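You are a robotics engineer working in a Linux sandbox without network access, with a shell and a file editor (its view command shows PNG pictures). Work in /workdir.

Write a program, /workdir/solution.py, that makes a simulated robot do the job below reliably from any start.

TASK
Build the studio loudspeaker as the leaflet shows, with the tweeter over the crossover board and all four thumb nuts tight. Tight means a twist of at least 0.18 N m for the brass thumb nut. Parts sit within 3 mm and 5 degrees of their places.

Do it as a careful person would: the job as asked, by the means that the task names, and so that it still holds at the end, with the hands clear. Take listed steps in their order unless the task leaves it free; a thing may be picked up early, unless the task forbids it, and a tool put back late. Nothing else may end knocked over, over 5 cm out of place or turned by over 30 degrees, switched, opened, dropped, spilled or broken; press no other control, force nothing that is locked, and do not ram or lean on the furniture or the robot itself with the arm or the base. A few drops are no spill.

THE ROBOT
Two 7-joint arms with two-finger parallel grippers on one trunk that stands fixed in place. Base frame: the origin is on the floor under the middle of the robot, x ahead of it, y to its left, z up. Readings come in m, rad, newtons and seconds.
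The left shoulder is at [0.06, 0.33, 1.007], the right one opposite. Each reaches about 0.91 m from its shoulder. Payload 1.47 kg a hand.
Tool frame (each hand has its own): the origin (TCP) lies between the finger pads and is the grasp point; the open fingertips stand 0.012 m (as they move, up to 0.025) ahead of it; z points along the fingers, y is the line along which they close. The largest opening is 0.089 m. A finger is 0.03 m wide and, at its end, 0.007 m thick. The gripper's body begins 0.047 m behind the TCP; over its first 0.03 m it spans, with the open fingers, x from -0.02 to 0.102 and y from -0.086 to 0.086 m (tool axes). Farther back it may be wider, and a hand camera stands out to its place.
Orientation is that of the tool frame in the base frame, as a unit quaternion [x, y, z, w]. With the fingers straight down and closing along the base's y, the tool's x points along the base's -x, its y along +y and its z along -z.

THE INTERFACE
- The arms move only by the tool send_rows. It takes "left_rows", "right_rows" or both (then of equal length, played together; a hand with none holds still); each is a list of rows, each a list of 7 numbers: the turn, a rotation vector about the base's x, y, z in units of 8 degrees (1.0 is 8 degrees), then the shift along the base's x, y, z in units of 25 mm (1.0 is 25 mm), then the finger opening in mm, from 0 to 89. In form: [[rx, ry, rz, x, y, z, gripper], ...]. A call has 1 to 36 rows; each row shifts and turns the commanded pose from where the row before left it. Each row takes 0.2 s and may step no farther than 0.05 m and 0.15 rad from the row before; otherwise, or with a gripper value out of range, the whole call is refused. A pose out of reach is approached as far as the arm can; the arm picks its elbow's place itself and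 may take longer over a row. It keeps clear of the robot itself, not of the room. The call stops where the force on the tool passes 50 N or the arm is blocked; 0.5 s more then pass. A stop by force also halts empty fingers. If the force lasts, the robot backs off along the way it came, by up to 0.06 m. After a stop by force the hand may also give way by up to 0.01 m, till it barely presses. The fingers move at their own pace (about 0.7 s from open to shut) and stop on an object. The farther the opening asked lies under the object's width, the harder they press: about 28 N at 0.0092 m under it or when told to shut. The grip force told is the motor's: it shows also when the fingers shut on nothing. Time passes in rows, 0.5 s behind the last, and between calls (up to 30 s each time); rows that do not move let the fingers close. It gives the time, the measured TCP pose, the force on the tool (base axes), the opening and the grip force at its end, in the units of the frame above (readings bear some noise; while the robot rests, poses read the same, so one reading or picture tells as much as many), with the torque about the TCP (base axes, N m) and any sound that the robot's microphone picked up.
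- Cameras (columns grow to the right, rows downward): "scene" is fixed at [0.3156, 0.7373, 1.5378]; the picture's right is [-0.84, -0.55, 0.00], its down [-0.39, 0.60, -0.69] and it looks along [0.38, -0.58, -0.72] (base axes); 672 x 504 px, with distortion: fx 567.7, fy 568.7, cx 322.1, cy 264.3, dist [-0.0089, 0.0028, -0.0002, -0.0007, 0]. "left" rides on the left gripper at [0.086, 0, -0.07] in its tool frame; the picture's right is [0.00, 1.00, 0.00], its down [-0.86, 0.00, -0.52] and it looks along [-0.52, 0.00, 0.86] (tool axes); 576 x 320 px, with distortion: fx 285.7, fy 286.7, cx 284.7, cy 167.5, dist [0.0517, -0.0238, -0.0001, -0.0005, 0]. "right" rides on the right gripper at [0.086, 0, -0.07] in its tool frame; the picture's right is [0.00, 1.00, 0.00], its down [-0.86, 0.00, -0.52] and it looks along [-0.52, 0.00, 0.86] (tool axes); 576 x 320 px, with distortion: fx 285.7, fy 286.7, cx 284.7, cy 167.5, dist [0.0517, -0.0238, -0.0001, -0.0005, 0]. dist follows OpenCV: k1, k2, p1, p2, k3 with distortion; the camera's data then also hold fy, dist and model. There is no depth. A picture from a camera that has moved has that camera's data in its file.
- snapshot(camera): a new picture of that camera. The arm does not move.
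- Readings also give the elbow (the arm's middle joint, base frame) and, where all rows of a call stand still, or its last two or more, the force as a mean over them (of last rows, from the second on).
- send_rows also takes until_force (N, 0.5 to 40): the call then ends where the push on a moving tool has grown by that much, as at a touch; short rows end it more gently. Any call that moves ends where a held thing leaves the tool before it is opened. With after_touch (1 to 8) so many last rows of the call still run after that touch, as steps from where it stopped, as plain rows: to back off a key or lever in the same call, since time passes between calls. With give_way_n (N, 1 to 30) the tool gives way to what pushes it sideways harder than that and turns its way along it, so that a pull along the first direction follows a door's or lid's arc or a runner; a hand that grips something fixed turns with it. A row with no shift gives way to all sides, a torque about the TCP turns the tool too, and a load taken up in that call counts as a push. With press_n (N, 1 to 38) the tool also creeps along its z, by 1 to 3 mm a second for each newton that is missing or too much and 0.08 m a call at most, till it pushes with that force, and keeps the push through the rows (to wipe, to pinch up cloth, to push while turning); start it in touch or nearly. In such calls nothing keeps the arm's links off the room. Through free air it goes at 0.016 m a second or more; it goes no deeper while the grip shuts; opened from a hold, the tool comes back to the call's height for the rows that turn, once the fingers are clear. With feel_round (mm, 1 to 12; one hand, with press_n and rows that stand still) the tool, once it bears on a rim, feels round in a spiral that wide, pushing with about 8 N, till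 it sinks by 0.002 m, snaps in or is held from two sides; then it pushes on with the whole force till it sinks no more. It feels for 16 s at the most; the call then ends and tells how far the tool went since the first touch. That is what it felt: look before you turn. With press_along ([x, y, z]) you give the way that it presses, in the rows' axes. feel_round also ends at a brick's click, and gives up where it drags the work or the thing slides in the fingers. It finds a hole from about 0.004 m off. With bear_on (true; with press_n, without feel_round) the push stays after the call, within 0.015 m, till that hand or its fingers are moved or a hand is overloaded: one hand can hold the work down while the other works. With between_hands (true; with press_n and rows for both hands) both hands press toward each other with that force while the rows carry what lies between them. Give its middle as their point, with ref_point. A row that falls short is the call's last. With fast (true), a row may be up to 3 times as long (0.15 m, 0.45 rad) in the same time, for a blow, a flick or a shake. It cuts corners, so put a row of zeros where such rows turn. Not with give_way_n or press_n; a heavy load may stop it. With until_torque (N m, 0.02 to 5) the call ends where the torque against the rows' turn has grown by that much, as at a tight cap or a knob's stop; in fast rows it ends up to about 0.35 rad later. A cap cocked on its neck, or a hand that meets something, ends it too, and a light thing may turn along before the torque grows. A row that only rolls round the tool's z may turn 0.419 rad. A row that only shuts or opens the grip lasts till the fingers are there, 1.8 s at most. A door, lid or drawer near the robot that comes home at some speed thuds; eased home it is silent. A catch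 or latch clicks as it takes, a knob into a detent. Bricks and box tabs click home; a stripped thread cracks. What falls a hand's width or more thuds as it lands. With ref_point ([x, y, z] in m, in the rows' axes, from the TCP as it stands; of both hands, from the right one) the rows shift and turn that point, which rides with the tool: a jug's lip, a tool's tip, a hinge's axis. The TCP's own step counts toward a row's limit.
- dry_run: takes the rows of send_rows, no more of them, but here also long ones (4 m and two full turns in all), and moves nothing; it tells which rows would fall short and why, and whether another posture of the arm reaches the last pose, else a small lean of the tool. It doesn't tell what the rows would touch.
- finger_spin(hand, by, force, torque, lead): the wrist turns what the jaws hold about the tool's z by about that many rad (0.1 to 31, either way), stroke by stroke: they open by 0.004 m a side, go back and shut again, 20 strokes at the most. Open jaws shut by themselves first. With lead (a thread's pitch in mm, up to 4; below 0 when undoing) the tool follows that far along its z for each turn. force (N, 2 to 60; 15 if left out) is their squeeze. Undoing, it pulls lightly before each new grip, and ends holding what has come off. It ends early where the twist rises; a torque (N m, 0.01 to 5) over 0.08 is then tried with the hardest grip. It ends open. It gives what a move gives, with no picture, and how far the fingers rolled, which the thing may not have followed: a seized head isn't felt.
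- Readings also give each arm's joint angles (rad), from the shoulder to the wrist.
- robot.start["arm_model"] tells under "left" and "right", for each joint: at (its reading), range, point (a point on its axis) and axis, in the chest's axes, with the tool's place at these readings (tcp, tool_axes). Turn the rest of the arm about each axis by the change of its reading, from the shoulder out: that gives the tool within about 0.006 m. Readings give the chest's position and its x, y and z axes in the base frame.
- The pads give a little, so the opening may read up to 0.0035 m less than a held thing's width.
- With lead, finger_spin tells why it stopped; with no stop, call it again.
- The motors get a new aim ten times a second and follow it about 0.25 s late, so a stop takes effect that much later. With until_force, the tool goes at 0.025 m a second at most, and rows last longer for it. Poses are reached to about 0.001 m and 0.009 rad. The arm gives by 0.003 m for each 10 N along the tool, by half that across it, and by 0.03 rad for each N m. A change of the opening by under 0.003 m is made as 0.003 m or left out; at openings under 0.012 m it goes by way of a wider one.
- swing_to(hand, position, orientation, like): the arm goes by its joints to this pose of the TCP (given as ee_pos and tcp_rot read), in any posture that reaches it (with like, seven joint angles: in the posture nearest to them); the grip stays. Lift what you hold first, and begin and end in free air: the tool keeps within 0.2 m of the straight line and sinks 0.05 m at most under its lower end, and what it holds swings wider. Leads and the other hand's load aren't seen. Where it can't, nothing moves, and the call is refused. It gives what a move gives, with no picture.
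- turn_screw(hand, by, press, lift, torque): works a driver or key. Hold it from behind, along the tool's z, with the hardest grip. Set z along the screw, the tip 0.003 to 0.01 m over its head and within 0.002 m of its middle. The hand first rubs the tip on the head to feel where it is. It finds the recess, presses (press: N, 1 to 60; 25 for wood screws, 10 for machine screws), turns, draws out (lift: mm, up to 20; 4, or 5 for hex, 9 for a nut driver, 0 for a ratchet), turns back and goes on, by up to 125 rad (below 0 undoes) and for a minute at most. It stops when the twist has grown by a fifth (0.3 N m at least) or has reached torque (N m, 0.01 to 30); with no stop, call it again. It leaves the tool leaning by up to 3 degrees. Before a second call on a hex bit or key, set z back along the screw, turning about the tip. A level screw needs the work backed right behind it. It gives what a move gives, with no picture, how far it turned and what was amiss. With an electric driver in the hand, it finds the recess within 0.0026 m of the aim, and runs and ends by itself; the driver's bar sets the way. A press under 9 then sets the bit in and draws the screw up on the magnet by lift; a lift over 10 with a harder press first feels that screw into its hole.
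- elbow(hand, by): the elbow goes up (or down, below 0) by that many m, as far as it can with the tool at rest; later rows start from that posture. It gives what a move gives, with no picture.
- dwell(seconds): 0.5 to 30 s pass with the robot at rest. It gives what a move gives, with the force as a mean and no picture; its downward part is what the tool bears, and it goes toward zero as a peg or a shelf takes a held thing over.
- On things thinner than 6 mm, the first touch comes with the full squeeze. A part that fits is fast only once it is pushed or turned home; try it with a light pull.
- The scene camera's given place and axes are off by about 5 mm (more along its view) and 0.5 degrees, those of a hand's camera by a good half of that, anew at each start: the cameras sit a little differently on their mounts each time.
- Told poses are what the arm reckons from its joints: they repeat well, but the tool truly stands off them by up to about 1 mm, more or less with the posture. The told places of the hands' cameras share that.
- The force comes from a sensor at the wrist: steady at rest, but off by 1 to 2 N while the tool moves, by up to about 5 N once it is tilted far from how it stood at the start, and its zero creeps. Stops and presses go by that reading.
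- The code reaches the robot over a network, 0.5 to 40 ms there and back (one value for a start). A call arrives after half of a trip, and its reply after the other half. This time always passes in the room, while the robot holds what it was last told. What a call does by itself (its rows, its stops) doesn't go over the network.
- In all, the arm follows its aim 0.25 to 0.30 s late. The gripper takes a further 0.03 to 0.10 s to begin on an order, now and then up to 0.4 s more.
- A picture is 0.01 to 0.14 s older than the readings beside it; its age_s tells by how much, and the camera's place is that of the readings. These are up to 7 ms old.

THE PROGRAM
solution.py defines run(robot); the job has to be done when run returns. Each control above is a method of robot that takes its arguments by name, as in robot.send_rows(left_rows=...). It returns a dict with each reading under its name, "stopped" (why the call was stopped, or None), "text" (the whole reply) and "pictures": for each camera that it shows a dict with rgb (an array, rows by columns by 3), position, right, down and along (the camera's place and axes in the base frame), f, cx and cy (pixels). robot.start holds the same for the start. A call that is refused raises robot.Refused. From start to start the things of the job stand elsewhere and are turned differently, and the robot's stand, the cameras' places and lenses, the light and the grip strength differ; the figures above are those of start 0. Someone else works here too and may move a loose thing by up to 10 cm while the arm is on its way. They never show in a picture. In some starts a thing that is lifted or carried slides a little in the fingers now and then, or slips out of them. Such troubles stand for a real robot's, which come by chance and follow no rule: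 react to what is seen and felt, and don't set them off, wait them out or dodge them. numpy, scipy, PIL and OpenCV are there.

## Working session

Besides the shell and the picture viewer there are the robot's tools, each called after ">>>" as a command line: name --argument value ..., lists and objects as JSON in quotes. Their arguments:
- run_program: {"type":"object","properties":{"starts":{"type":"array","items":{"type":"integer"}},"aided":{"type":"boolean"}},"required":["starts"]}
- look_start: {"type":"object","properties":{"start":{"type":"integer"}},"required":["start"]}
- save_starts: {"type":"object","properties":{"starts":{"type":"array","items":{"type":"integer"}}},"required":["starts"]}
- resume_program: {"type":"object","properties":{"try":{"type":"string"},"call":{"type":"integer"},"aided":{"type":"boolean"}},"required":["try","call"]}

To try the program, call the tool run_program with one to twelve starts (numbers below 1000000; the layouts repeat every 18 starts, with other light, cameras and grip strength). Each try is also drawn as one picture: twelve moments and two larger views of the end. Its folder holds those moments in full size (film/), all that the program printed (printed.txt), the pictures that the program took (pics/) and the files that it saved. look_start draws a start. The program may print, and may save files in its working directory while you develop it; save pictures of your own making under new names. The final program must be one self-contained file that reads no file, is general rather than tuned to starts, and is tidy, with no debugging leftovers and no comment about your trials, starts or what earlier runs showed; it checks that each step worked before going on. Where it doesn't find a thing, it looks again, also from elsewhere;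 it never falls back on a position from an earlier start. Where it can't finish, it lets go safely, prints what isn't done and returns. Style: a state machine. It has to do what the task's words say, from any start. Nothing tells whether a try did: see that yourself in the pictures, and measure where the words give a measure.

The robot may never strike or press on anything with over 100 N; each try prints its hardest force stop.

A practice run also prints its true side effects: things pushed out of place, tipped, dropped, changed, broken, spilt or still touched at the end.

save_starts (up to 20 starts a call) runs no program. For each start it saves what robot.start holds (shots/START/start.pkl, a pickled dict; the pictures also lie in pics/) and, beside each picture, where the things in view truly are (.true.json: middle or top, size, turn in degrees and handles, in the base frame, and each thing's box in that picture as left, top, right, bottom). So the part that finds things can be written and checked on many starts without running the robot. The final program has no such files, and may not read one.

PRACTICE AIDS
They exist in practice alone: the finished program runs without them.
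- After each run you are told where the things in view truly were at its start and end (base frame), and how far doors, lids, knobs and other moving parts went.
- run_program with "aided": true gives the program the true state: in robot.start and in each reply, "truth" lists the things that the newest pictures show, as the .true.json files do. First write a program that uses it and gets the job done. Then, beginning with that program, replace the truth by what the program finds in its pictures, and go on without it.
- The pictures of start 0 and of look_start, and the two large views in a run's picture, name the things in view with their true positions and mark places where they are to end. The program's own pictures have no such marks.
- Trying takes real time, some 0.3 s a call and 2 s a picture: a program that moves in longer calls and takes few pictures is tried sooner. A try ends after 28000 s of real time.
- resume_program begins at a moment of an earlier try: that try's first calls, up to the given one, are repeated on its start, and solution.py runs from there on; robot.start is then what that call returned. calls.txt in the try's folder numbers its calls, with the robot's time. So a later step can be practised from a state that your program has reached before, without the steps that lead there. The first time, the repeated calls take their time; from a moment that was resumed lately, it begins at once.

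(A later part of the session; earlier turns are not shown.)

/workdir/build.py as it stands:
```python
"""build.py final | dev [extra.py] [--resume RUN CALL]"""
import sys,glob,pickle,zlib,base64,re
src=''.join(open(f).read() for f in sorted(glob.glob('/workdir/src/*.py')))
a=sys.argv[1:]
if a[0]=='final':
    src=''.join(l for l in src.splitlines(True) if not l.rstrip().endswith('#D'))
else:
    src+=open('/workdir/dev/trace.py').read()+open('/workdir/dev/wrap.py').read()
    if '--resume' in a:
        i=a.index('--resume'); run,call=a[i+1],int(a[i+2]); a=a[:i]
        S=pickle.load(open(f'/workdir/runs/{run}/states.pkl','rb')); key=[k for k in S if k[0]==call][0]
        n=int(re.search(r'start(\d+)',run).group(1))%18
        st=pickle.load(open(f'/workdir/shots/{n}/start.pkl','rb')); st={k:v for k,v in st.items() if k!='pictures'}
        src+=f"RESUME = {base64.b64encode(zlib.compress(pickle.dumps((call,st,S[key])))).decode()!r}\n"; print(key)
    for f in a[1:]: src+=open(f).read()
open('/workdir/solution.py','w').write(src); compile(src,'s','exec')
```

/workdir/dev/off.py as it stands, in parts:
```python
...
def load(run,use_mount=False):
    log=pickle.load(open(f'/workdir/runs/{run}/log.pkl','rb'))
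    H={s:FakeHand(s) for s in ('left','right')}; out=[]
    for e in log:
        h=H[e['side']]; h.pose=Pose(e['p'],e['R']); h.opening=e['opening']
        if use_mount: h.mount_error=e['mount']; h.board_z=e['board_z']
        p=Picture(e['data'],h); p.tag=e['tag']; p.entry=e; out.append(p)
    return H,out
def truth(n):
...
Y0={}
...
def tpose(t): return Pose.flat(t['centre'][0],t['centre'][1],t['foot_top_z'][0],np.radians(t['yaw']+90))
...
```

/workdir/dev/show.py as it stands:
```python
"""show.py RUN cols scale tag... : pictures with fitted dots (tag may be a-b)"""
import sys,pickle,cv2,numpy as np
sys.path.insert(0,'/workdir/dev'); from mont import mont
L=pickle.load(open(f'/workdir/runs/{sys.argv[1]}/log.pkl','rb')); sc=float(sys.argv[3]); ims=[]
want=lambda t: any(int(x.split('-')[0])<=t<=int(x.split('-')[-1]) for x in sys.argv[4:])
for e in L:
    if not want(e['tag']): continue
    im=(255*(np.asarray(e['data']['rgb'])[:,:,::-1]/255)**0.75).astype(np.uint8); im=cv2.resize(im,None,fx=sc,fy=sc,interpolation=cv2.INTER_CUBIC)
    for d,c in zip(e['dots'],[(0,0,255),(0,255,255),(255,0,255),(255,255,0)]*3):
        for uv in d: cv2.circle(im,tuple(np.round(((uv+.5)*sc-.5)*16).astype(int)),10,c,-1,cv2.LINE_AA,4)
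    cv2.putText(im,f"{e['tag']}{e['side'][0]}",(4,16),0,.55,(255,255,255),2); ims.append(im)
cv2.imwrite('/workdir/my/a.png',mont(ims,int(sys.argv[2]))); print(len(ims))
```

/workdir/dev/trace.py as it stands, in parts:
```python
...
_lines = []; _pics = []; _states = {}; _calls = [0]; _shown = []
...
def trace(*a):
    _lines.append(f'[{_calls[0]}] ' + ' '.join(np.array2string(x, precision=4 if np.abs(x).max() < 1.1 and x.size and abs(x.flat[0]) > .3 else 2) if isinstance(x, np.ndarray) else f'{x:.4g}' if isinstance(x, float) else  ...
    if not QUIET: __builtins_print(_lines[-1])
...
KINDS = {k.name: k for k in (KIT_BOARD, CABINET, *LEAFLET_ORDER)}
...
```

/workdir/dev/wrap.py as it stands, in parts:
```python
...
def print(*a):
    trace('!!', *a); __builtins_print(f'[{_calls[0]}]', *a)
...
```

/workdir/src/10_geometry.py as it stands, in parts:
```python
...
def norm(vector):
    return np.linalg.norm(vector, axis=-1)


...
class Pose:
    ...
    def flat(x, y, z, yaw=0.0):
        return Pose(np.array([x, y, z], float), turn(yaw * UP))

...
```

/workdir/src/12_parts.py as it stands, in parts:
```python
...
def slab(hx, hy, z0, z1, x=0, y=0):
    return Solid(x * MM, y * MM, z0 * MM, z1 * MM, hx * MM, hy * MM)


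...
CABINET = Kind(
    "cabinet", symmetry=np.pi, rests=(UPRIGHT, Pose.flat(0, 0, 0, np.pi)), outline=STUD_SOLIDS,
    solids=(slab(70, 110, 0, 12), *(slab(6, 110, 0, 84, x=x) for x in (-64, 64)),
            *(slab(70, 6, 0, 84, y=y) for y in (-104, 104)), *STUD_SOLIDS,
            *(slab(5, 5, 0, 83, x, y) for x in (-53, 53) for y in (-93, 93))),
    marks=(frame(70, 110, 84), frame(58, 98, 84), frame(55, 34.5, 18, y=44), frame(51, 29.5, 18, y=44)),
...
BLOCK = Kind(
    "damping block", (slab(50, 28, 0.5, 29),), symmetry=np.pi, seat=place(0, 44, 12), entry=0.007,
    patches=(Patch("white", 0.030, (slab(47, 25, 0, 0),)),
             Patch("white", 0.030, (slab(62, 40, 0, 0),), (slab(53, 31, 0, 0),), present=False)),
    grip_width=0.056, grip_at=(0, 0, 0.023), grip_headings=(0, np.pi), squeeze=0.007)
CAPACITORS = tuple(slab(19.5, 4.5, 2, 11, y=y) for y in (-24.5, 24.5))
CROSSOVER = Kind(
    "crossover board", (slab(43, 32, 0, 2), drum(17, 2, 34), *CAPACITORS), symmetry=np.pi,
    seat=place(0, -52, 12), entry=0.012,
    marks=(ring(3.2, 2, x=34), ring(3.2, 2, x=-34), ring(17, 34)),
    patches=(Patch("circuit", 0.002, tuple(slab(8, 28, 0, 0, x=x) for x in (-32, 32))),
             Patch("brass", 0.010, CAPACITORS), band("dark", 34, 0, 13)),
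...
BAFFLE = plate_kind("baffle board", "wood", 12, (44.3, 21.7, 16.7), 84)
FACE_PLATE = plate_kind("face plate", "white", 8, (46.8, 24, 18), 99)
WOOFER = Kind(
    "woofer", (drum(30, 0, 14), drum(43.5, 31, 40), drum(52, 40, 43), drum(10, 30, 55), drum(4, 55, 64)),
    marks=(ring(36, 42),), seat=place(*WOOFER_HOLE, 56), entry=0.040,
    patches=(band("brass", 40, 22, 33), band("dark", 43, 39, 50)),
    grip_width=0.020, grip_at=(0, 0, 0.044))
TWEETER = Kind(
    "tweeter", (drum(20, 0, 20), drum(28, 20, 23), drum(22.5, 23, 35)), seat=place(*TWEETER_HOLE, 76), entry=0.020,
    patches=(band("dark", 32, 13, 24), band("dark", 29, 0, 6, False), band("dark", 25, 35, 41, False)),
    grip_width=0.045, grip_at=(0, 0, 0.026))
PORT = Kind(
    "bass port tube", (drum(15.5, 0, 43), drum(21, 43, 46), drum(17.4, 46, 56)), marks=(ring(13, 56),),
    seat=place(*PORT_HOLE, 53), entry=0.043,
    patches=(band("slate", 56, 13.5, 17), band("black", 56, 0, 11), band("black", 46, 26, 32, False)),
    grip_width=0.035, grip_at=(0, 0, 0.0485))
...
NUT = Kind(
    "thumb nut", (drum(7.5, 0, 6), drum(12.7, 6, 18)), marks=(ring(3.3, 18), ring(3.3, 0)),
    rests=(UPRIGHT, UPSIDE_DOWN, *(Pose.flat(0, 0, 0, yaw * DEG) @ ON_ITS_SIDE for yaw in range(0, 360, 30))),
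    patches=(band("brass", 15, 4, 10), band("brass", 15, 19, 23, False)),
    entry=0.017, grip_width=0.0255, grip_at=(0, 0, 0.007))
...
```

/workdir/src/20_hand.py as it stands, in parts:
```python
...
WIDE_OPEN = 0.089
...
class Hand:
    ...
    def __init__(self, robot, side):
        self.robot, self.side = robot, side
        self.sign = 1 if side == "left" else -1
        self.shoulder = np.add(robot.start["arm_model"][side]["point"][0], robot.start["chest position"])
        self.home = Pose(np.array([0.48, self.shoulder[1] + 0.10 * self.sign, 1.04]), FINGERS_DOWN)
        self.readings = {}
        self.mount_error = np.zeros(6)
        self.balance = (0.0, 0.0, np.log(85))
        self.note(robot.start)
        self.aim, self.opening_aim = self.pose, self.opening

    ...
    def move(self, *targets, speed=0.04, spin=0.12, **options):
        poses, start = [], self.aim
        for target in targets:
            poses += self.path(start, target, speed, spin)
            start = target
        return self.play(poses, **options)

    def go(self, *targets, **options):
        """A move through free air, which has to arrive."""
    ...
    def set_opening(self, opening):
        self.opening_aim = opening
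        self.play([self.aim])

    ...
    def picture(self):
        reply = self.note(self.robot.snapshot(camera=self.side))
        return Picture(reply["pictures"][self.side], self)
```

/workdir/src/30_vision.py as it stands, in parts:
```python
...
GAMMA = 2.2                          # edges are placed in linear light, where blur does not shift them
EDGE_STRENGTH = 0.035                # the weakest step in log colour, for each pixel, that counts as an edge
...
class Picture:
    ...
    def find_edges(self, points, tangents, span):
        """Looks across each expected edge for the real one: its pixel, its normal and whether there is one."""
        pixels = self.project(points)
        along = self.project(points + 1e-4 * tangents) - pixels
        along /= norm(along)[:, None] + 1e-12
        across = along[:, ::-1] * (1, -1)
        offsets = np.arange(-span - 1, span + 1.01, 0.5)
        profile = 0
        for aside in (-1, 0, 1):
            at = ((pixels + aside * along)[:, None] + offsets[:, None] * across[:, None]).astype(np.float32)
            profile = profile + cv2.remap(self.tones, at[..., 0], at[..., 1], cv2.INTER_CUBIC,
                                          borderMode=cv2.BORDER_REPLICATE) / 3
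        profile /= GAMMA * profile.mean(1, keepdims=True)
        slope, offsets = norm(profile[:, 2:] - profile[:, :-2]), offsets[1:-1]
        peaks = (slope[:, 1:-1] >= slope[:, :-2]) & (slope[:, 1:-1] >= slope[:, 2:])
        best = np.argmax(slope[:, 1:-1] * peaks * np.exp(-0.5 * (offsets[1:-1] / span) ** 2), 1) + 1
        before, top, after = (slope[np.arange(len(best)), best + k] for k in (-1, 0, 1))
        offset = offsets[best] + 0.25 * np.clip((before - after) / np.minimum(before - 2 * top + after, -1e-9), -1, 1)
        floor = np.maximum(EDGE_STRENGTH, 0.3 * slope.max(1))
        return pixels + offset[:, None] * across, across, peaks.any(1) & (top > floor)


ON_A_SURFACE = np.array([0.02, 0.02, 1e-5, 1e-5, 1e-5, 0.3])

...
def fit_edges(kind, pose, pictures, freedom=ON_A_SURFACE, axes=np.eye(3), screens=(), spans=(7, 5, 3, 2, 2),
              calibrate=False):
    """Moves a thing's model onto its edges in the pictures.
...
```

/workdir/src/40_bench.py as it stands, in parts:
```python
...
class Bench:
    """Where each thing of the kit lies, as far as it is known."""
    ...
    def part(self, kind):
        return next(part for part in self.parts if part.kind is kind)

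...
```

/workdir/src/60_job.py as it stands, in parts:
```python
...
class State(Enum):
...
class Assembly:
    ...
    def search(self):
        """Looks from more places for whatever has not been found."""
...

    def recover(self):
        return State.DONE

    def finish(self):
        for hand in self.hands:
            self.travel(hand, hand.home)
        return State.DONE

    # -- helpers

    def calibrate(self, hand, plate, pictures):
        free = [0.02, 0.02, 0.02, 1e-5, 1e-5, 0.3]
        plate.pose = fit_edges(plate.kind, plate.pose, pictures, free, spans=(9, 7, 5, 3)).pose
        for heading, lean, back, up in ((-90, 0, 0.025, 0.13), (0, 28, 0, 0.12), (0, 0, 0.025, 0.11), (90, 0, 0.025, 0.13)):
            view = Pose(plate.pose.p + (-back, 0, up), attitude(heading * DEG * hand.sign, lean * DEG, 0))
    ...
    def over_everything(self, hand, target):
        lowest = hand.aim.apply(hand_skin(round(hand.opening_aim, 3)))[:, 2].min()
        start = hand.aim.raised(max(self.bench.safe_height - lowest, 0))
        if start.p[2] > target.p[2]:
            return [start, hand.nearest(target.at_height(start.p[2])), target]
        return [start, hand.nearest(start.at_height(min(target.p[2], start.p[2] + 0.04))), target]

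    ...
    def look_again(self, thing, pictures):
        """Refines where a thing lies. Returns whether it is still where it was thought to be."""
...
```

View /workdir/my/a.png

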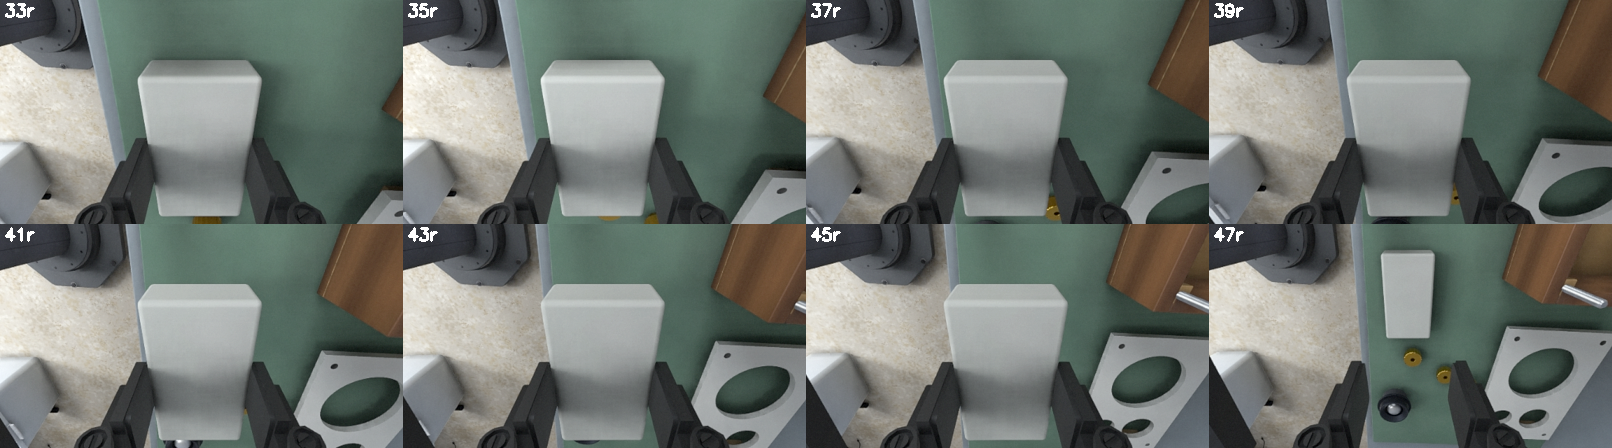

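```bash
cd /workdir && python3 - <<'EOF'
s=open('src/30_vision.py').read()
a=s.index("        profile /= GAMMA"); b=s.index("ON_A_SURFACE =")
s=s[:a]+'''        step, offsets = profile[:, 2:] - profile[:, :-2], offsets[1:-1]
        slope = norm(step / profile.mean(1, keepdims=True))
        contrast = norm(step / (GAMMA * profile[:, 1:-1]))[:, 1:-1]
        contrast *= (slope[:, 1:-1] >= slope[:, :-2]) & (slope[:, 1:-1] >= slope[:, 2:])
        rows, best = np.arange(len(pixels)), np.argmax(contrast * np.exp(-(offsets[1:-1] / span) ** 2), 1)
        before, top, after = (slope[rows, best + k] for k in range(3))
        offset = offsets[best + 1] + 0.25 * np.clip((before - after) / np.minimum(before - 2 * top + after, -1e-9), -1, 1)
        found = contrast[rows, best] > np.maximum(EDGE_STRENGTH, 0.2 * contrast.max(1))
        return pixels + offset[:, None] * across, across, found


'''+s[b:]
s=s.replace("cv2.remap(self.tones, at[..., 0], at[..., 1], cv2.INTER_CUBIC,\n                                          borderMode=cv2.BORDER_REPLICATE) / 3","cv2.remap(self.tones, at[..., 0], at[..., 1], cv2.INTER_CUBIC,\n                                          borderMode=cv2.BORDER_REPLICATE).clip(1)")
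open('src/30_vision.py','w').write(s)
s=open('src/12_parts.py').read()
s=s.replace('"damping block", (slab(50, 28, 0.5, 29),), symmetry=np.pi,','"damping block", (slab(50, 28, 1.2, 28.8), slab(48.8, 26.8, 0, 30)), symmetry=np.pi,\n   ')
s=s.replace("grip_at=(0, 0, 0.023), grip_headings=(0, np.pi), squeeze=0.007)","grip_at=(0, 0, 0.018), grip_headings=(0, np.pi))")
open('src/12_parts.py','w').write(s)
s=open('src/20_hand.py').read()
s=s.replace("np.array([0.48, self.shoulder[1] + 0.10 * self.sign, 1.04])","np.array([0.38, self.shoulder[1] + 0.08 * self.sign, 1.04])")
open('src/20_hand.py','w').write(s)
s=open('src/60_job.py').read()
s=s.replace('''    def recover(self):
        return State.DONE
''','''    def recover(self):
        """Frees the hand and finds out where the thing now lies."""
        self.troubles += 1
        move, self.move = self.move, None
        if self.troubles > 4 or not move:
            return State.FINISH
        hand, thing = move.hand, move.thing
        hand.aim = hand.pose
        hand.go(self.over_everything(hand, hand.aim)[0], speed=0.02)
        hand.set_opening(WIDE_OPEN)
        self.robot.dwell(seconds=1.0)
        self.look_again(thing, [hand.picture()])
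        return State.CHOOSE
''')
open('src/60_job.py','w').write(s)
s=open('build.py').read()
s=s.replace("key=[k for k in S if k[0]==call][0]","key=[k for k in S if k[0]==call and k[1].startswith(os.environ.get('S',''))][0]").replace("import sys,","import os,sys,")
open('build.py','w').write(s)
EOF
cat > my/t8.py <<'EOF'
exec(open('/workdir/dev/off.py').read())
KN={'loudspeaker cabinet':CABINET,'woofer':WOOFER,'damping block':BLOCK,'crossover board':CROSSOVER,'tweeter':TWEETER,'bass port tube':PORT,'brass thumb nut':NUT}
import io,contextlib
R={}
for n in map(int,sys.argv[1:]):
    H,P=load(f'008_start{n}'); T=truth(n); b=Bench(); b.board.pose=Pose.flat(.655,Y0[n],.752)
    for side,k in (('left',BAFFLE),('right',FACE_PLATE)):
        own=[p for p in P if p.hand.side==side]; tp=np.array([.735,Y0[n]+.275*H[side].sign,.768])
        b.part(k).pose=fit_edges(k,Pose.flat(*tp),own,[.02,.02,.02,.004,.004,.3],calibrate=True,spans=(12,9,7,5,3,2,2)).pose
    _lines.clear(); b.search([p for p in P if p.tag in('survey','behind')])
    o=[]
    for l in _lines:
        w=l.split(']')[1].split('[')[0].split(None,1)[1].strip(); p=np.array(l.split('[')[2].split(']')[0].split(),float); t,sc,q=l.split(']')[2].split()
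        k=KINDS[w]; e=min(norm((tpose(x).p-p)[:2]) for x in T if KN.get(x['name']) is k)
        o.append(f'{w[:4]} {sc[1:] or 1}/{q[1:] or 1}'+(f' t{t}' if t!='0' else '')+(f' {e*1e3:.0f}' if e<.016 else ' X'))
    print(n,[m.kind.name for m in b.missing],' | '.join(o))
EOF
python3 my/t8.py 0 1 2 6 > my/o1.txt 2>&1 & python3 my/t8.py 7 8 10 12 15 > my/o2.txt 2>&1; wait; cat my/o1.txt my/o2.txt; python3 build.py dev
```

```text
0 [] cabi .81/.64 1 | cabi .6/.34 X | damp .99/.74 1 | cros .79/.81 1 | woof .83/.87 1 | twee .98/.86 1 | twee .48/.32 X | bass .96/.77 1 | bass .65/.4 X | bass .55/.3 X | thum 1/.81 0 | thum 1/.87 1 | thum 1/.89 1 | thum .9/.85 1
1 [] cabi .79/.57 0 | cabi .59/.45 X | damp .94/.72 1 | cros .88/.77 1 | woof .88/.88 1 | twee .97/.78 2 | twee .61/1 X | twee .49/1 X | bass .9/.64 1 | bass .65/.48 X | bass .59/.45 X | thum 1/.69 1 | thum 1/.78 1 | thum 1/.79 1 | thum 1/.75 0
2 [] cabi .83/.58 2 | cabi .62/.32 X | cabi .6/.34 X | damp .94/.76 0 | cros .92/.82 1 | woof .81/.92 2 | twee .98/.91 1 | twee .46/.35 X | bass .72/.74 1 | bass .54/.39 X | bass .49/.29 X | thum 1/.87 X | thum 1/.79 1 | thum 1/.73 1 | thum 1/.84 1
6 [] cabi .82/.59 1 | cabi .61/.26 X | cabi .6/.26 X | damp 1/.66 2 | cros .85/.88 1 | woof .86/.94 1 | twee .95/.74 1 | twee .48/.33 X | bass .92/.77 2 | bass .66/.34 X | bass .61/.35 X | thum 1/.7 2 | thum 1/.56 2 | thum .99/.87 1 | thum .72/.7 t180 2
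7 [] cabi .75/.6 1 | cabi .55/.4 X | damp .88/.64 1 | cros .86/.84 1 | woof .84/.84 1 | twee .96/.97 0 | bass .86/.82 0 | bass .64/.44 X | bass .53/.31 X | thum 1/.84 1 | thum 1/.85 1 | thum 1/.84 1 | thum .99/.7 1
8 [] cabi .78/.62 1 | cabi .58/.43 X | damp .87/.79 1 | cros .65/.77 1 | woof .83/.85 2 | twee .96/.73 1 | bass .93/.69 1 | bass .64/.41 X | bass .6/.33 X | thum 1/.86 1 | thum 1/.7 1 | thum .95/.83 1 | thum .76/.69 t90 11
10 [] cabi .81/.55 2 | cabi .61/.28 X | damp .98/.7 2 | cros .85/.9 2 | woof .87/.92 2 | twee .99/.75 1 | bass .85/.96 2 | bass .61/.28 X | bass .61/.34 X | thum 1/.78 0 | thum 1/.81 0 | thum .99/.68 0 | thum .96/.78 1
12 [] cabi .8/.66 1 | cabi .58/.34 X | cabi .58/.42 X | damp .89/.9 1 | cros .85/.75 1 | woof .84/.93 2 | twee .96/.95 1 | twee .49/.39 X | bass .85/.66 1 | bass .54/.42 X | bass .51/.41 X | thum 1/.79 0 | thum .99/.73 t180 0 | thum .99/.81 0 | thum .98/.74 0
15 [] cabi .8/.65 1 | cabi .59/.34 X | damp 1/.75 1 | cros .85/.85 1 | woof .84/.9 1 | twee .98/.87 0 | bass .93/.7 0 | bass .52/.51 X | bass .5/.32 X | thum 1/.83 0 | thum 1/.89 1 | thum 1/.79 1 | thum 1/.84 1
```

>>> run_program --starts '[0]'

```text
start 0: the program ran to its end; ended at 534 s after 359 calls; force stops 0; side effects: spk nut0 is still touched; picture: runs/011_start0/film.png
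truly, at the start (base frame, m): crossover board middle [0.584, 0.353, 0.769], turned 79.0 degrees; damping block middle [0.535, -0.014, 0.767], turned 3.0 degrees; baffle board middle [0.735, 0.395, 0.774], turned -90.0 degrees; woofer middle [0.565, 0.46, 0.784], turned -90.0 degrees; tweeter middle [0.522, -0.198, 0.769], turned 51.0 degrees; bass port tube middle [0.501, 0.1, 0.78], turned -31.0 degrees; loudspeaker face plate middle [0.735, -0.155, 0.772], turned -90.0 degrees; brass thumb nut middle [0.639, -0.154, 0.761], turned 0.0 degrees; brass thumb nut middle [0.598, -0.135, 0.761], turned -88.0 degrees; brass thumb nut middle [0.481, 0.194, 0.761], turned 178.0 degrees; brass thumb nut middle [0.546, -0.105, 0.761], turned 139.0 degrees; loudspeaker kit board middle [0.655, 0.12, 0.754], turned -90.0 degrees; loudspeaker cabinet middle [0.717, 0.12, 0.814], turned -90.0 degrees
truly, at the end (base frame, m): baffle board middle [0.619, 0.076, 0.844], turned -90.0 degrees; woofer middle [0.619, 0.114, 0.842], turned -106.0 degrees; tweeter middle [0.642, 0.021, 0.847], turned 69.0 degrees; bass port tube middle [0.506, 0.032, 0.771], turned -84.0 degrees; loudspeaker face plate middle [0.619, 0.076, 0.857], turned -90.0 degrees; brass thumb nut middle [0.676, -0.019, 0.884], turned 46.0 degrees; brass thumb nut middle [0.598, -0.135, 0.761], turned -88.0 degrees; brass thumb nut middle [0.481, 0.194, 0.761], turned 178.0 degrees; brass thumb nut middle [0.546, -0.105, 0.761], turned 139.0 degrees; loudspeaker cabinet middle [0.619, 0.076, 0.814], turned -90.0 degrees; loudspeaker kit board middle [0.655, 0.12, 0.754], turned -90.0 degrees; loudspeaker leaflet middle [0.991, 0.069, 0.873], turned -85.0 degrees
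calls 359 pics 83 cpu 30
```

```bash
cd /workdir && grep -v sighting runs/011_start0/trace.txt | cut -c1-150 | sed -n '5,200p' | grep -v "== CHOOSE\|== TAKE"
```

```text
[32] == SEARCH
[32] RELAY damping block (0.534,-0.014,t0) right h93/0>h0/0 room 11.5 to (0.590,-0.269,t0)
[34]   look again 0.84 138 [-0.35 -1.5  -1.46] 0.04
[37]   look again 0.51 297 [ 0.02 -0.27 -1.24] 0.06
[37] == SEARCH
[43] RELAY damping block (0.608,-0.045,t0) right h98/0>h0/0 room 10.3 to (0.590,-0.269,t0)
[45]   look again 0.81 138 [ 1.36 -1.58 -1.85] 0.41
[48]   look again 0.68 297 [0.57 0.22 1.85] 0.02
[51]   grip 0.056 28 [0.1 0.  0.3] [ 0.13 -0.19  0.04]
[53]   lifted 0.056 [ 0.3  0.  -0.6] [-0.01, 0.03, -0.01]
[53] == SET_DOWN
[55]   load 0.74 89 [-0.8577 -0.3225  0.3007] [0.02 0.07 0.05]
[57]     ~ send_rows stopped in row 12 (right hand): the force on the tool changed by as much as was asked; the commanded pose now lies on the row's l
[57]   set down 0.0035 [0.1 0.  0.1]
[62]   look again 0.84 138 [ 0.98  0.16 -1.13] 0.06
[62] SLIDE cabinet (0.717,0.119,t0) left h-90/0>h-90/0 room 11.2 to (0.616,0.073,t0)
[65]   look again 0.82 495 [-0.5684 -0.4064  0.872 ] -0.17
[68]   look again 0.7 780 [ 0.24  0.28 -0.49] 0.1
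[71]   grip 0.012 28 [0.5 0.3 0.6] [ 0.29  0.1  -0.14]
[71] == SLIDE
[72]   slid None [5.5 1.  0.2]
[77]   look again 0.61 415 [-1.4   0.52  0.12] -0.08
[77] FIT damping block (0.591,-0.269,t0) right h0/8>h-0/8 room 5.5 to (0.618,0.119,t0)
[80]   look again 0.83 138 [-0.85 -0.1  -1.34] 0.07
[83]   look again 0.75 297 [ 0.23 -0.07  1.96] -0.06
[86]   grip 0.056 27.6 [-0.1 -0.5  0.4] [-0.03  0.22 -0.32]
[88]   lifted 0.056 [ 0.  -0.1 -0.5] [0.0, -0.01, -0.01]
[88] == FIT
[90]   load 0.73 84 [ 0.7037 -0.4628 -0.2337] [ 0.    0.13 -0.07]
[90]   work 0.76 377 [-0.02  0.45  2.69] 0.08
[90]   align [  -0.25    0.19 -111.5 ] [ 0.13  0.13 -0.17]
[95]   load 0.8 83 [-1.17  0.2   0.18] [-0.12 -0.41 -0.03]
[95]   work 0.73 84 [-0.03  0.62 -0.08] 0.11
[95]   align [1.15 0.97 0.24] [-0.21 -0.52  0.01]
[100]   load 0.74 80 [-1.51 -0.2  -0.97] [ 0.16 -1.21  0.47]
[100]   work 0.66 87 [0.19 0.12 0.01] -0
[100]   align [ 1.33 -0.24 -0.3 ] [ 0.04 -1.38  0.36]
[104]   load 0.81 77 [-0.6352 -0.1851 -0.5162] [ 0.08 -1.18  0.2 ]
[104]   work 0.64 91 [-0.4142 -0.2783 -0.1937] 0.02
[104]   align [ 0.08 -0.36 -1.29] [-0.15 -1.18  0.21]
[105]     ~ send_rows stopped in row 11 (right hand): the force on the tool changed by as much as was asked; the commanded pose now lies on the row's 
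[105]   short by 5.392 [-1.3  0.1  0.1] [-1.08  1.16]
[111] FIT crossover board (0.584,0.352,t0) left h-71/0>h-60/0 room 5.9 to (0.618,0.024,t0)
[114]   look again 0.91 215 [-0.5306 -0.4175 -0.3093] 0.09
[117]   look again 0.83 428 [ 0.01  0.41 -0.32] -0.22
[124]   grip 0.0331 28.1 [1.3 0.3 0.4] [-0.18  0.04 -0.03]
[126]   lifted 0.0331 [ 0.2  0.  -1.4] [0.0, 0.02, -0.01]
[126] == FIT
[128]   load 0.9 162 [-0.7024  1.0808  0.9777] [-0.4492  0.9629 -0.0436]
[128]   work 0.7 413 [ 0.54 -1.32 -1.81] -0.17
[128]   align [   1.63   -1.53 -107.88] [0.9286 0.1418 0.1762]
[134]   load 0.42 172 [ 3.14  1.32 -2.62] [ 0.05  0.93 -2.1 ]
[134]   work 0.68 235 [-0.07 -0.07 -0.43] -0.01
[134]   align [-0.64  3.24 -3.35] [ 0.55  0.55 -1.93]
[137]   load 0.37 176 [ 3.01  0.33 -2.54] [ 0.09  1.07 -2.67]
[137]   work 0.51 225 [0.7728 0.4879 0.1618] -0.4
[137]   align [-0.47  2.69 -2.71] [ 1.    0.91 -2.75]
[140]   load 0.48 185 [ 3.    0.92 -2.93] [-1.2   1.3  -0.09]
[140]   work 0.46 201 [0.4262 0.3825 0.1757] -0.34
[140]   align [-0.69  3.06 -2.93] [ 1.94 -0.67 -0.35]
[149]     ~ send_rows stopped in row 3 (left hand): the force on the tool changed by as much as was asked; the commanded pose now lies on the row's li
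[149]   short by 19.83 [ 0.6 -0.2  0.8] [0.4895 0.037 ]
[155] FIT baffle board (0.735,0.394,t0) left h14/0>h14/0 room 5.3 to (0.618,0.075,t0)
[157]   work 0.68 493 [0.11 0.17 0.42] 0.24
[159]   look again 1 354 [ 0.07 -0.18 -0.12] -0.01
[162]   look again 1 573 [0.11 0.08 0.06] -0.01
[165]   grip 0.0376 27.9 [0.2 0.7 0.1] [0.16 1.1  0.31]
[167]   lifted 0.0376 [ 0.5 -0.2 -1.6] [0.0, 0.05, -0.01]
[167] == FIT
[169]   load 0.99 140 [-0.66  1.34 -0.4 ] [-0.07 -0.13 -0.12]
[169]   work 0.7 125 [-0.09 -0.06 -0.26] -0.04
[169]   align [  0.27   1.54 -10.65] [0.09 0.   0.28]
[177]   load 0.99 141 [0.03 0.06 0.26] [0.02 0.04 0.08]
[177]   work 0.72 103 [0.5452 0.2629 0.2893] -0.04
[177]   align [ 0.1   0.37 -0.01] [-0.05  0.02 -0.03]
[178]     ~ send_rows stopped in row 36 (left hand): the force on the tool changed by as much as was asked; the commanded pose now lies on the row's l
[178]   short by 0.1077 [ 0.1 -0.1 -1.5] [-0.3958 -0.8727]
[184] FIT woofer (0.565,0.458,t0) left h21/0>h0/0 room 4.2 to (0.619,0.113,t0)
[186]   look again 0.97 74 [-0.2   0.58 -0.55] -3.62
[189]   look again 0.98 134 [-0.24 -0.07 -0.63] -1.32
[192]   grip 0.0216 27.8 [-0.7  2.4  0.8] [-0.5209  0.8052 -0.6477]
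[194]   lifted 0.0216 [ 0.2 -0.3 -4.6] [0.04, 0.03, 0.0]
[194] == FIT
[196]   load 0.98 56 [-0.6261  0.8663  0.5811] [ 0.06  0.77 -0.  ]
[196]   work 0.97 229 [-0.9293  0.6865  0.294 ] -0.04
[196]   align [  0.68   1.37 -35.9 ] [-0.06  0.47 -0.12]
[202]   load 0.96 55 [-0.03  0.42  0.32] [ 0.01 -0.07 -0.  ]
[202]   work 0.96 239 [ 0.08 -0.08 -0.25] -0.02
[202]   align [0.18 0.41 0.07] [ 0.05 -0.05 -0.14]
[204]     ~ send_rows stopped in row 2 (left hand): the force on the tool changed by as much as was asked; the commanded pose now lies on the row's li
[204]   short by -0.468 [ 0.4  0.  -2.6] [-0.18 -0.51]
[210] FIT tweeter (0.521,-0.198,t0) right h11/0>h30/0 room 7.0 to (0.641,0.020,t0)
[213]   look again 1 82 [-0.3315 -0.3026 -0.4796] 0.08
[216]   look again 0.88 161 [0.48 0.06 1.12] 1.08
[219]   grip 0.046 28.3 [ 0.4 -0.8  0.4] [ 0.07 -0.65  0.21]
[221]   lifted 0.046 [-0.2  0.1 -1.7] [-0.01, -0.03, -0.01]
[221] == FIT
[223]   load 0.98 53 [-0.3559 -0.3823 -0.8563] [ 0.05  1.01 -0.  ]
[223]   work 0.94 96 [-0.41  1.06  2.56] 0.01
[223]   align [  0.01   1.37 -35.14] [-0.6932  1.0171 -0.0643]
[230]   load 0.84 55 [-0.9009  0.2033  0.2393] [ 0.08  3.23 -0.01]
[230]   work 0.9 112 [ 0.3903 -0.1733 -0.0997] -0.03
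[230]   align [ 2.02  0.74 -0.33] [-1.64  2.79 -0.09]
[239]   load 0.85 53 [-0.18  0.31  0.01] [-0.01  0.42  0.  ]
[239]   work 0.91 107 [ 0.01 -0.01 -0.07] 0.01
[239]   align [-0.04  0.66 -0.03] [-0.19  0.51 -0.11]
[247]   load 0.85 54 [-0.3583 -0.1031 -0.1303] [ 0.16  0.56 -0.05]
[247]   work 0.9 104 [-0.1   0.06  0.11] -0.01
[247]   align [ 0.6239 -0.1826  0.3913] [-0.23  0.42 -0.17]
[253]     ~ send_rows stopped in row 21 (right hand): the force on the tool changed by as much as was asked; the commanded pose now lies on the row's 
[253]   short by 2.009 [-0.3 -0.8 -0.2] [ 0.08 -0.32]
[259] FIT bass port tube (0.501,0.099,t0) left h-20/0>h-30/0 room 6.2 to (0.585,0.020,t0)
[262]   look again 0.86 100 [ 0.05 -0.68 -0.29] -3.7
[265]   look again 0.87 191 [-0.31  0.3  -1.1 ] 6.29
[270]   grip 0.0328 26.1 [0.5 0.  0.9] [ 0.557  -0.3292  0.2134]
[272]   lifted 0.0328 [-0.1 -0.5  0. ] [0.08, -0.03, 0.0]
[272] == FIT
[274]   load 0.73 90 [ 0.7649  0.8585 -1.0008] [ 0.7178 -0.6509  0.0224]
[274]   work 0.95 158 [ 0.49 -1.04 -2.71] -0.12
[274]   align [  0.37   0.55 -38.65] [-0.9557 -0.1864  0.2747]
[279]   load 0.83 90 [-0.6881  0.5692  0.9346] [0.3348 0.3603 0.0151]
[279]   work 0.92 124 [-0.3545 -0.0315  0.2092] 0.11
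[279]   align [0.65 0.15 1.28] [0.02 0.35 0.03]
[282]   load 0.62 93 [ 1.82 -0.08 -1.18] [-0.3   3.13  0.03]
[282]   work 0.95 125 [ 0.22  0.15 -0.19] 0.01
[282]   align [-0.6398  0.1305 -0.7412] [1.84 2.92 0.02]
[287]   load 0.55 97 [ 3.98  0.61 -4.27] [ 0.28  2.26 -0.07]
[287]   work 0.94 119 [-0.28  0.19  0.02] 0.03
[287]   align [-3.2   2.4  -4.49] [ 0.96  2.41 -0.01]
[295]     ~ send_rows stopped in row 5 (left hand): the force on the tool changed by as much as was asked; the commanded pose now lies on the row's li
[295]   short by 48.19 [-0.3 -0.2  0.8] [0.3 0.1]
[301] FIT face plate (0.734,-0.155,t0) right h14/8>h14/8 room 7.7 to (0.618,0.076,t3)
[304]   work 0.84 145 [-1.03  0.63  2.19] 0.02
[306]   look again 0.99 369 [0.7899 0.0884 0.203 ] 0
[309]   look again 0.94 589 [-0.25 -0.05  0.01] -0.03
[313]   grip 0.032 27.7 [-0.6 -1.5  1.2] [-0.23 -0.23 -0.08]
[315]   lifted 0.032 [ 0.1 -0.1 -1.1] [0.0, 0.01, 0.0]
[315] == FIT
[317]   load 0.96 154 [-1.73 -0.13 -0.15] [-0.2  -0.51  0.16]
[317]   work 0.71 35 [ 1.86 -0.12 -1.29] -0.01
[317]   align [ 0.69  0.23 -8.93] [ 0.1  -0.47 -0.05]
[321]   load 0.99 154 [ 0.3   0.02 -0.07] [-0.14 -0.12 -0.  ]
[321]   work 0.76 34 [2.13 0.99 0.02] 0.02
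[321]   align [-0.4165  0.1184  0.1154] [0.16 0.12 0.2 ]
[322]     ~ send_rows stopped in row 17 (right hand): the force on the tool changed by as much as was asked; the commanded pose now lies on the row's 
[322]   short by 13.98 [ 0.  -0.1  0.5] [0.9165 0.1816]
[328] FIT thumb nut (0.638,-0.154,t0) right h-2/0>h45/0 room 6.5 to (0.674,-0.020,t7)
[330]   look again 0.84 55 [-0.4992  0.1384 -0.3087] 4.71
[333]   look again 0.83 112 [0.52 0.01 1.75] -3.76
[337]   grip 0.0248 27.7 [0.  0.1 0.3] [-0.3105 -0.0185 -0.4525]
[339]   lifted 0.0248 [-0.1 -0.3 -0.3] [0.03, -0.01, -0.01]
[339] == FIT
[341]   load 0.94 36 [-1.16 -0.28  1.72] [-0.   0.3  0. ]
[341]   work 1 41 [-0.68 -1.24 -2.86] -0.08
[341]   align [ 1.67  0.34 -5.43] [-0.25  0.19  0.13]
[350]   load 0.94 36 [ 0.29 -0.12 -0.01] [-0.   -0.14  0.  ]
[350]   work 0.97 38 [-0.2  -0.97 -2.81] -0.06
[350]   align [-0.4922  0.0168 -0.0338] [-0.15  0.09  0.28]
[357]   load 1 36 [-0.3071  0.062   0.0727] [ 0.01 -0.13 -0.  ]
[357]   work 1 38 [-0.46 -1.27 -3.01] -0.04
[357]   align [-0.06  0.15 -0.06] [-0.06 -0.01 -0.23]
[358]     ~ send_rows stopped in row 13 (right hand): the force on the tool changed by as much as was asked; the commanded pose now lies on the row's 
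[358]   short by 12.06 [-0.3 -1.1  0.4] [ 0.06 -0.65]
[359] == TIGHTEN
```

```bash
cd /workdir
python3 dev/show.py 011_start0 3 1 37 90 95 104 106 111 128 134 140 150 155 157
```

```text
12
```

View /workdir/my/a.png

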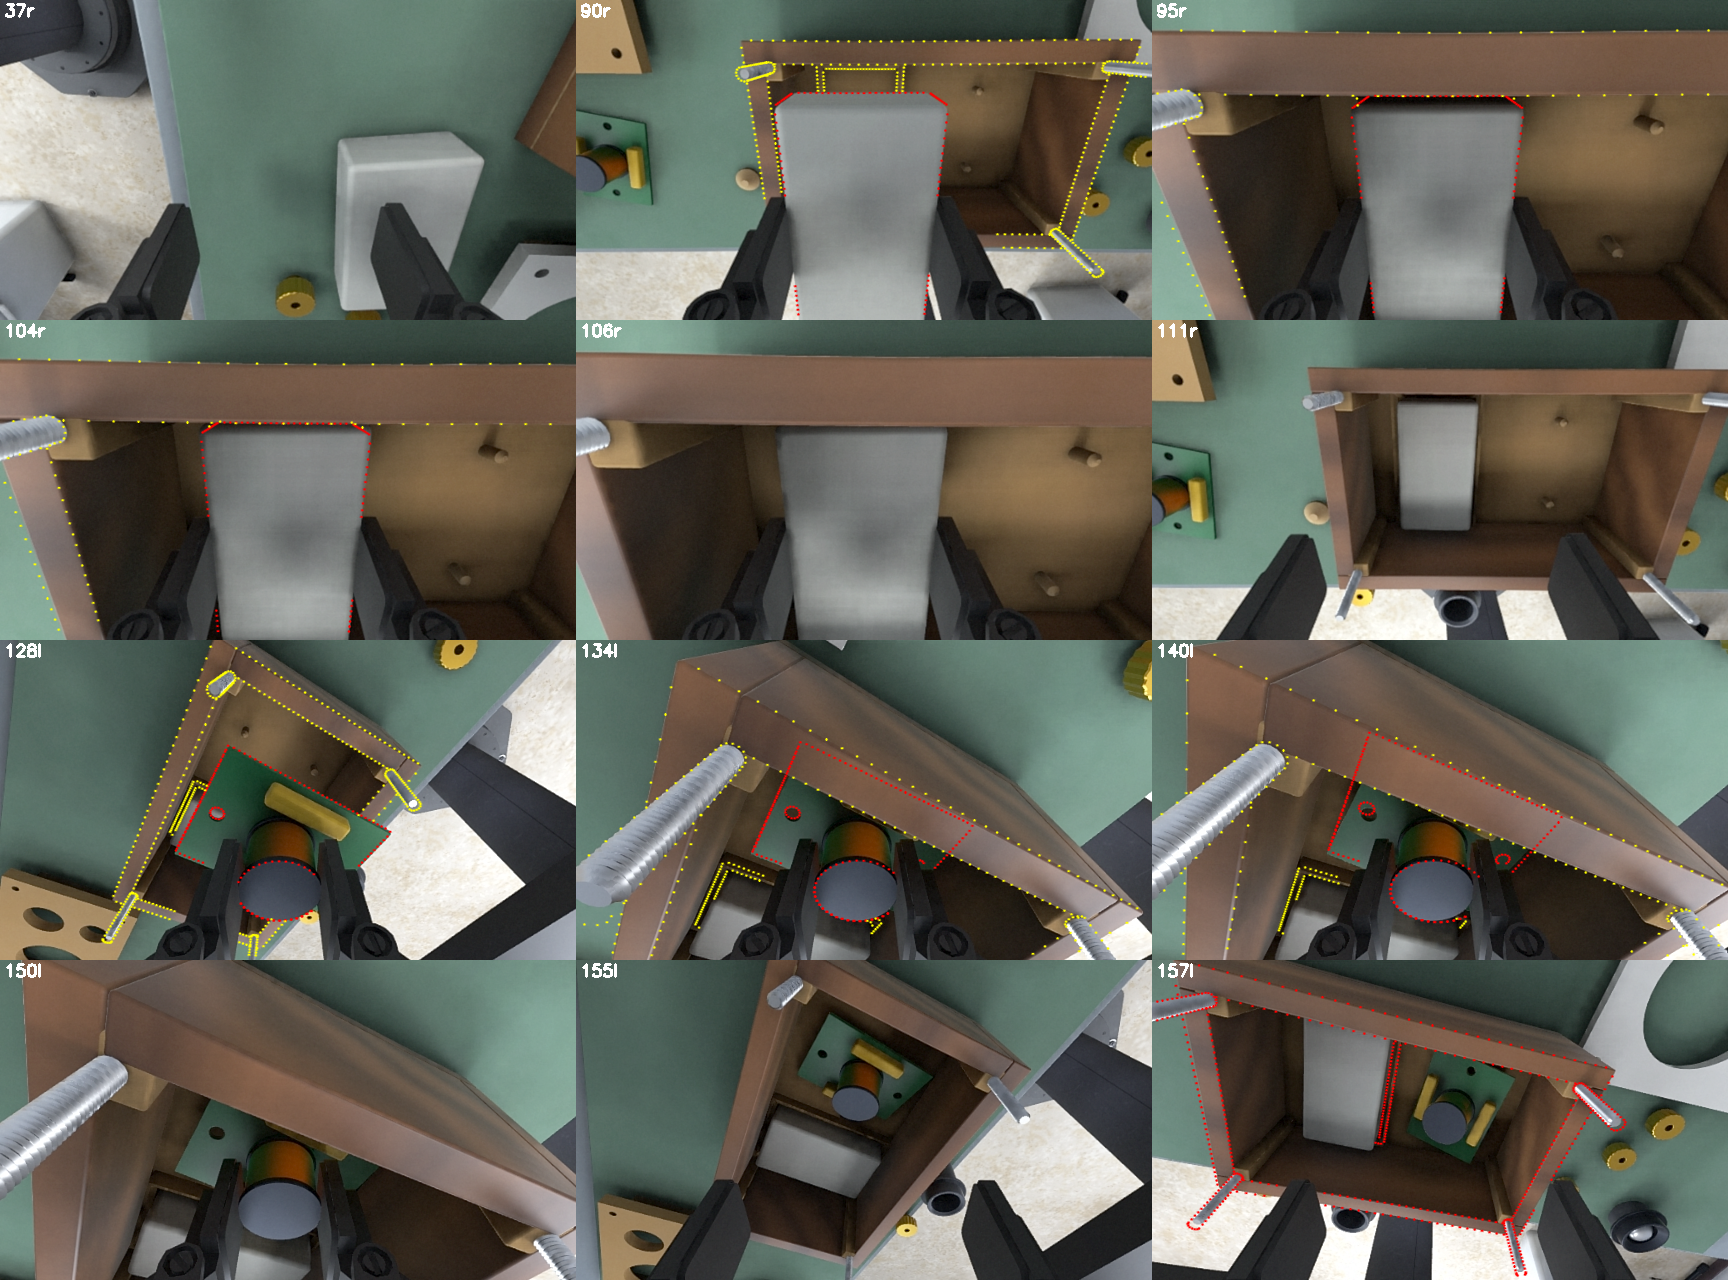

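```bash
cd /workdir && python3 dev/show.py 011_start0 3 1 177 179 202 230 254 259 274 287 321 323 328 359
```

```text
12
```

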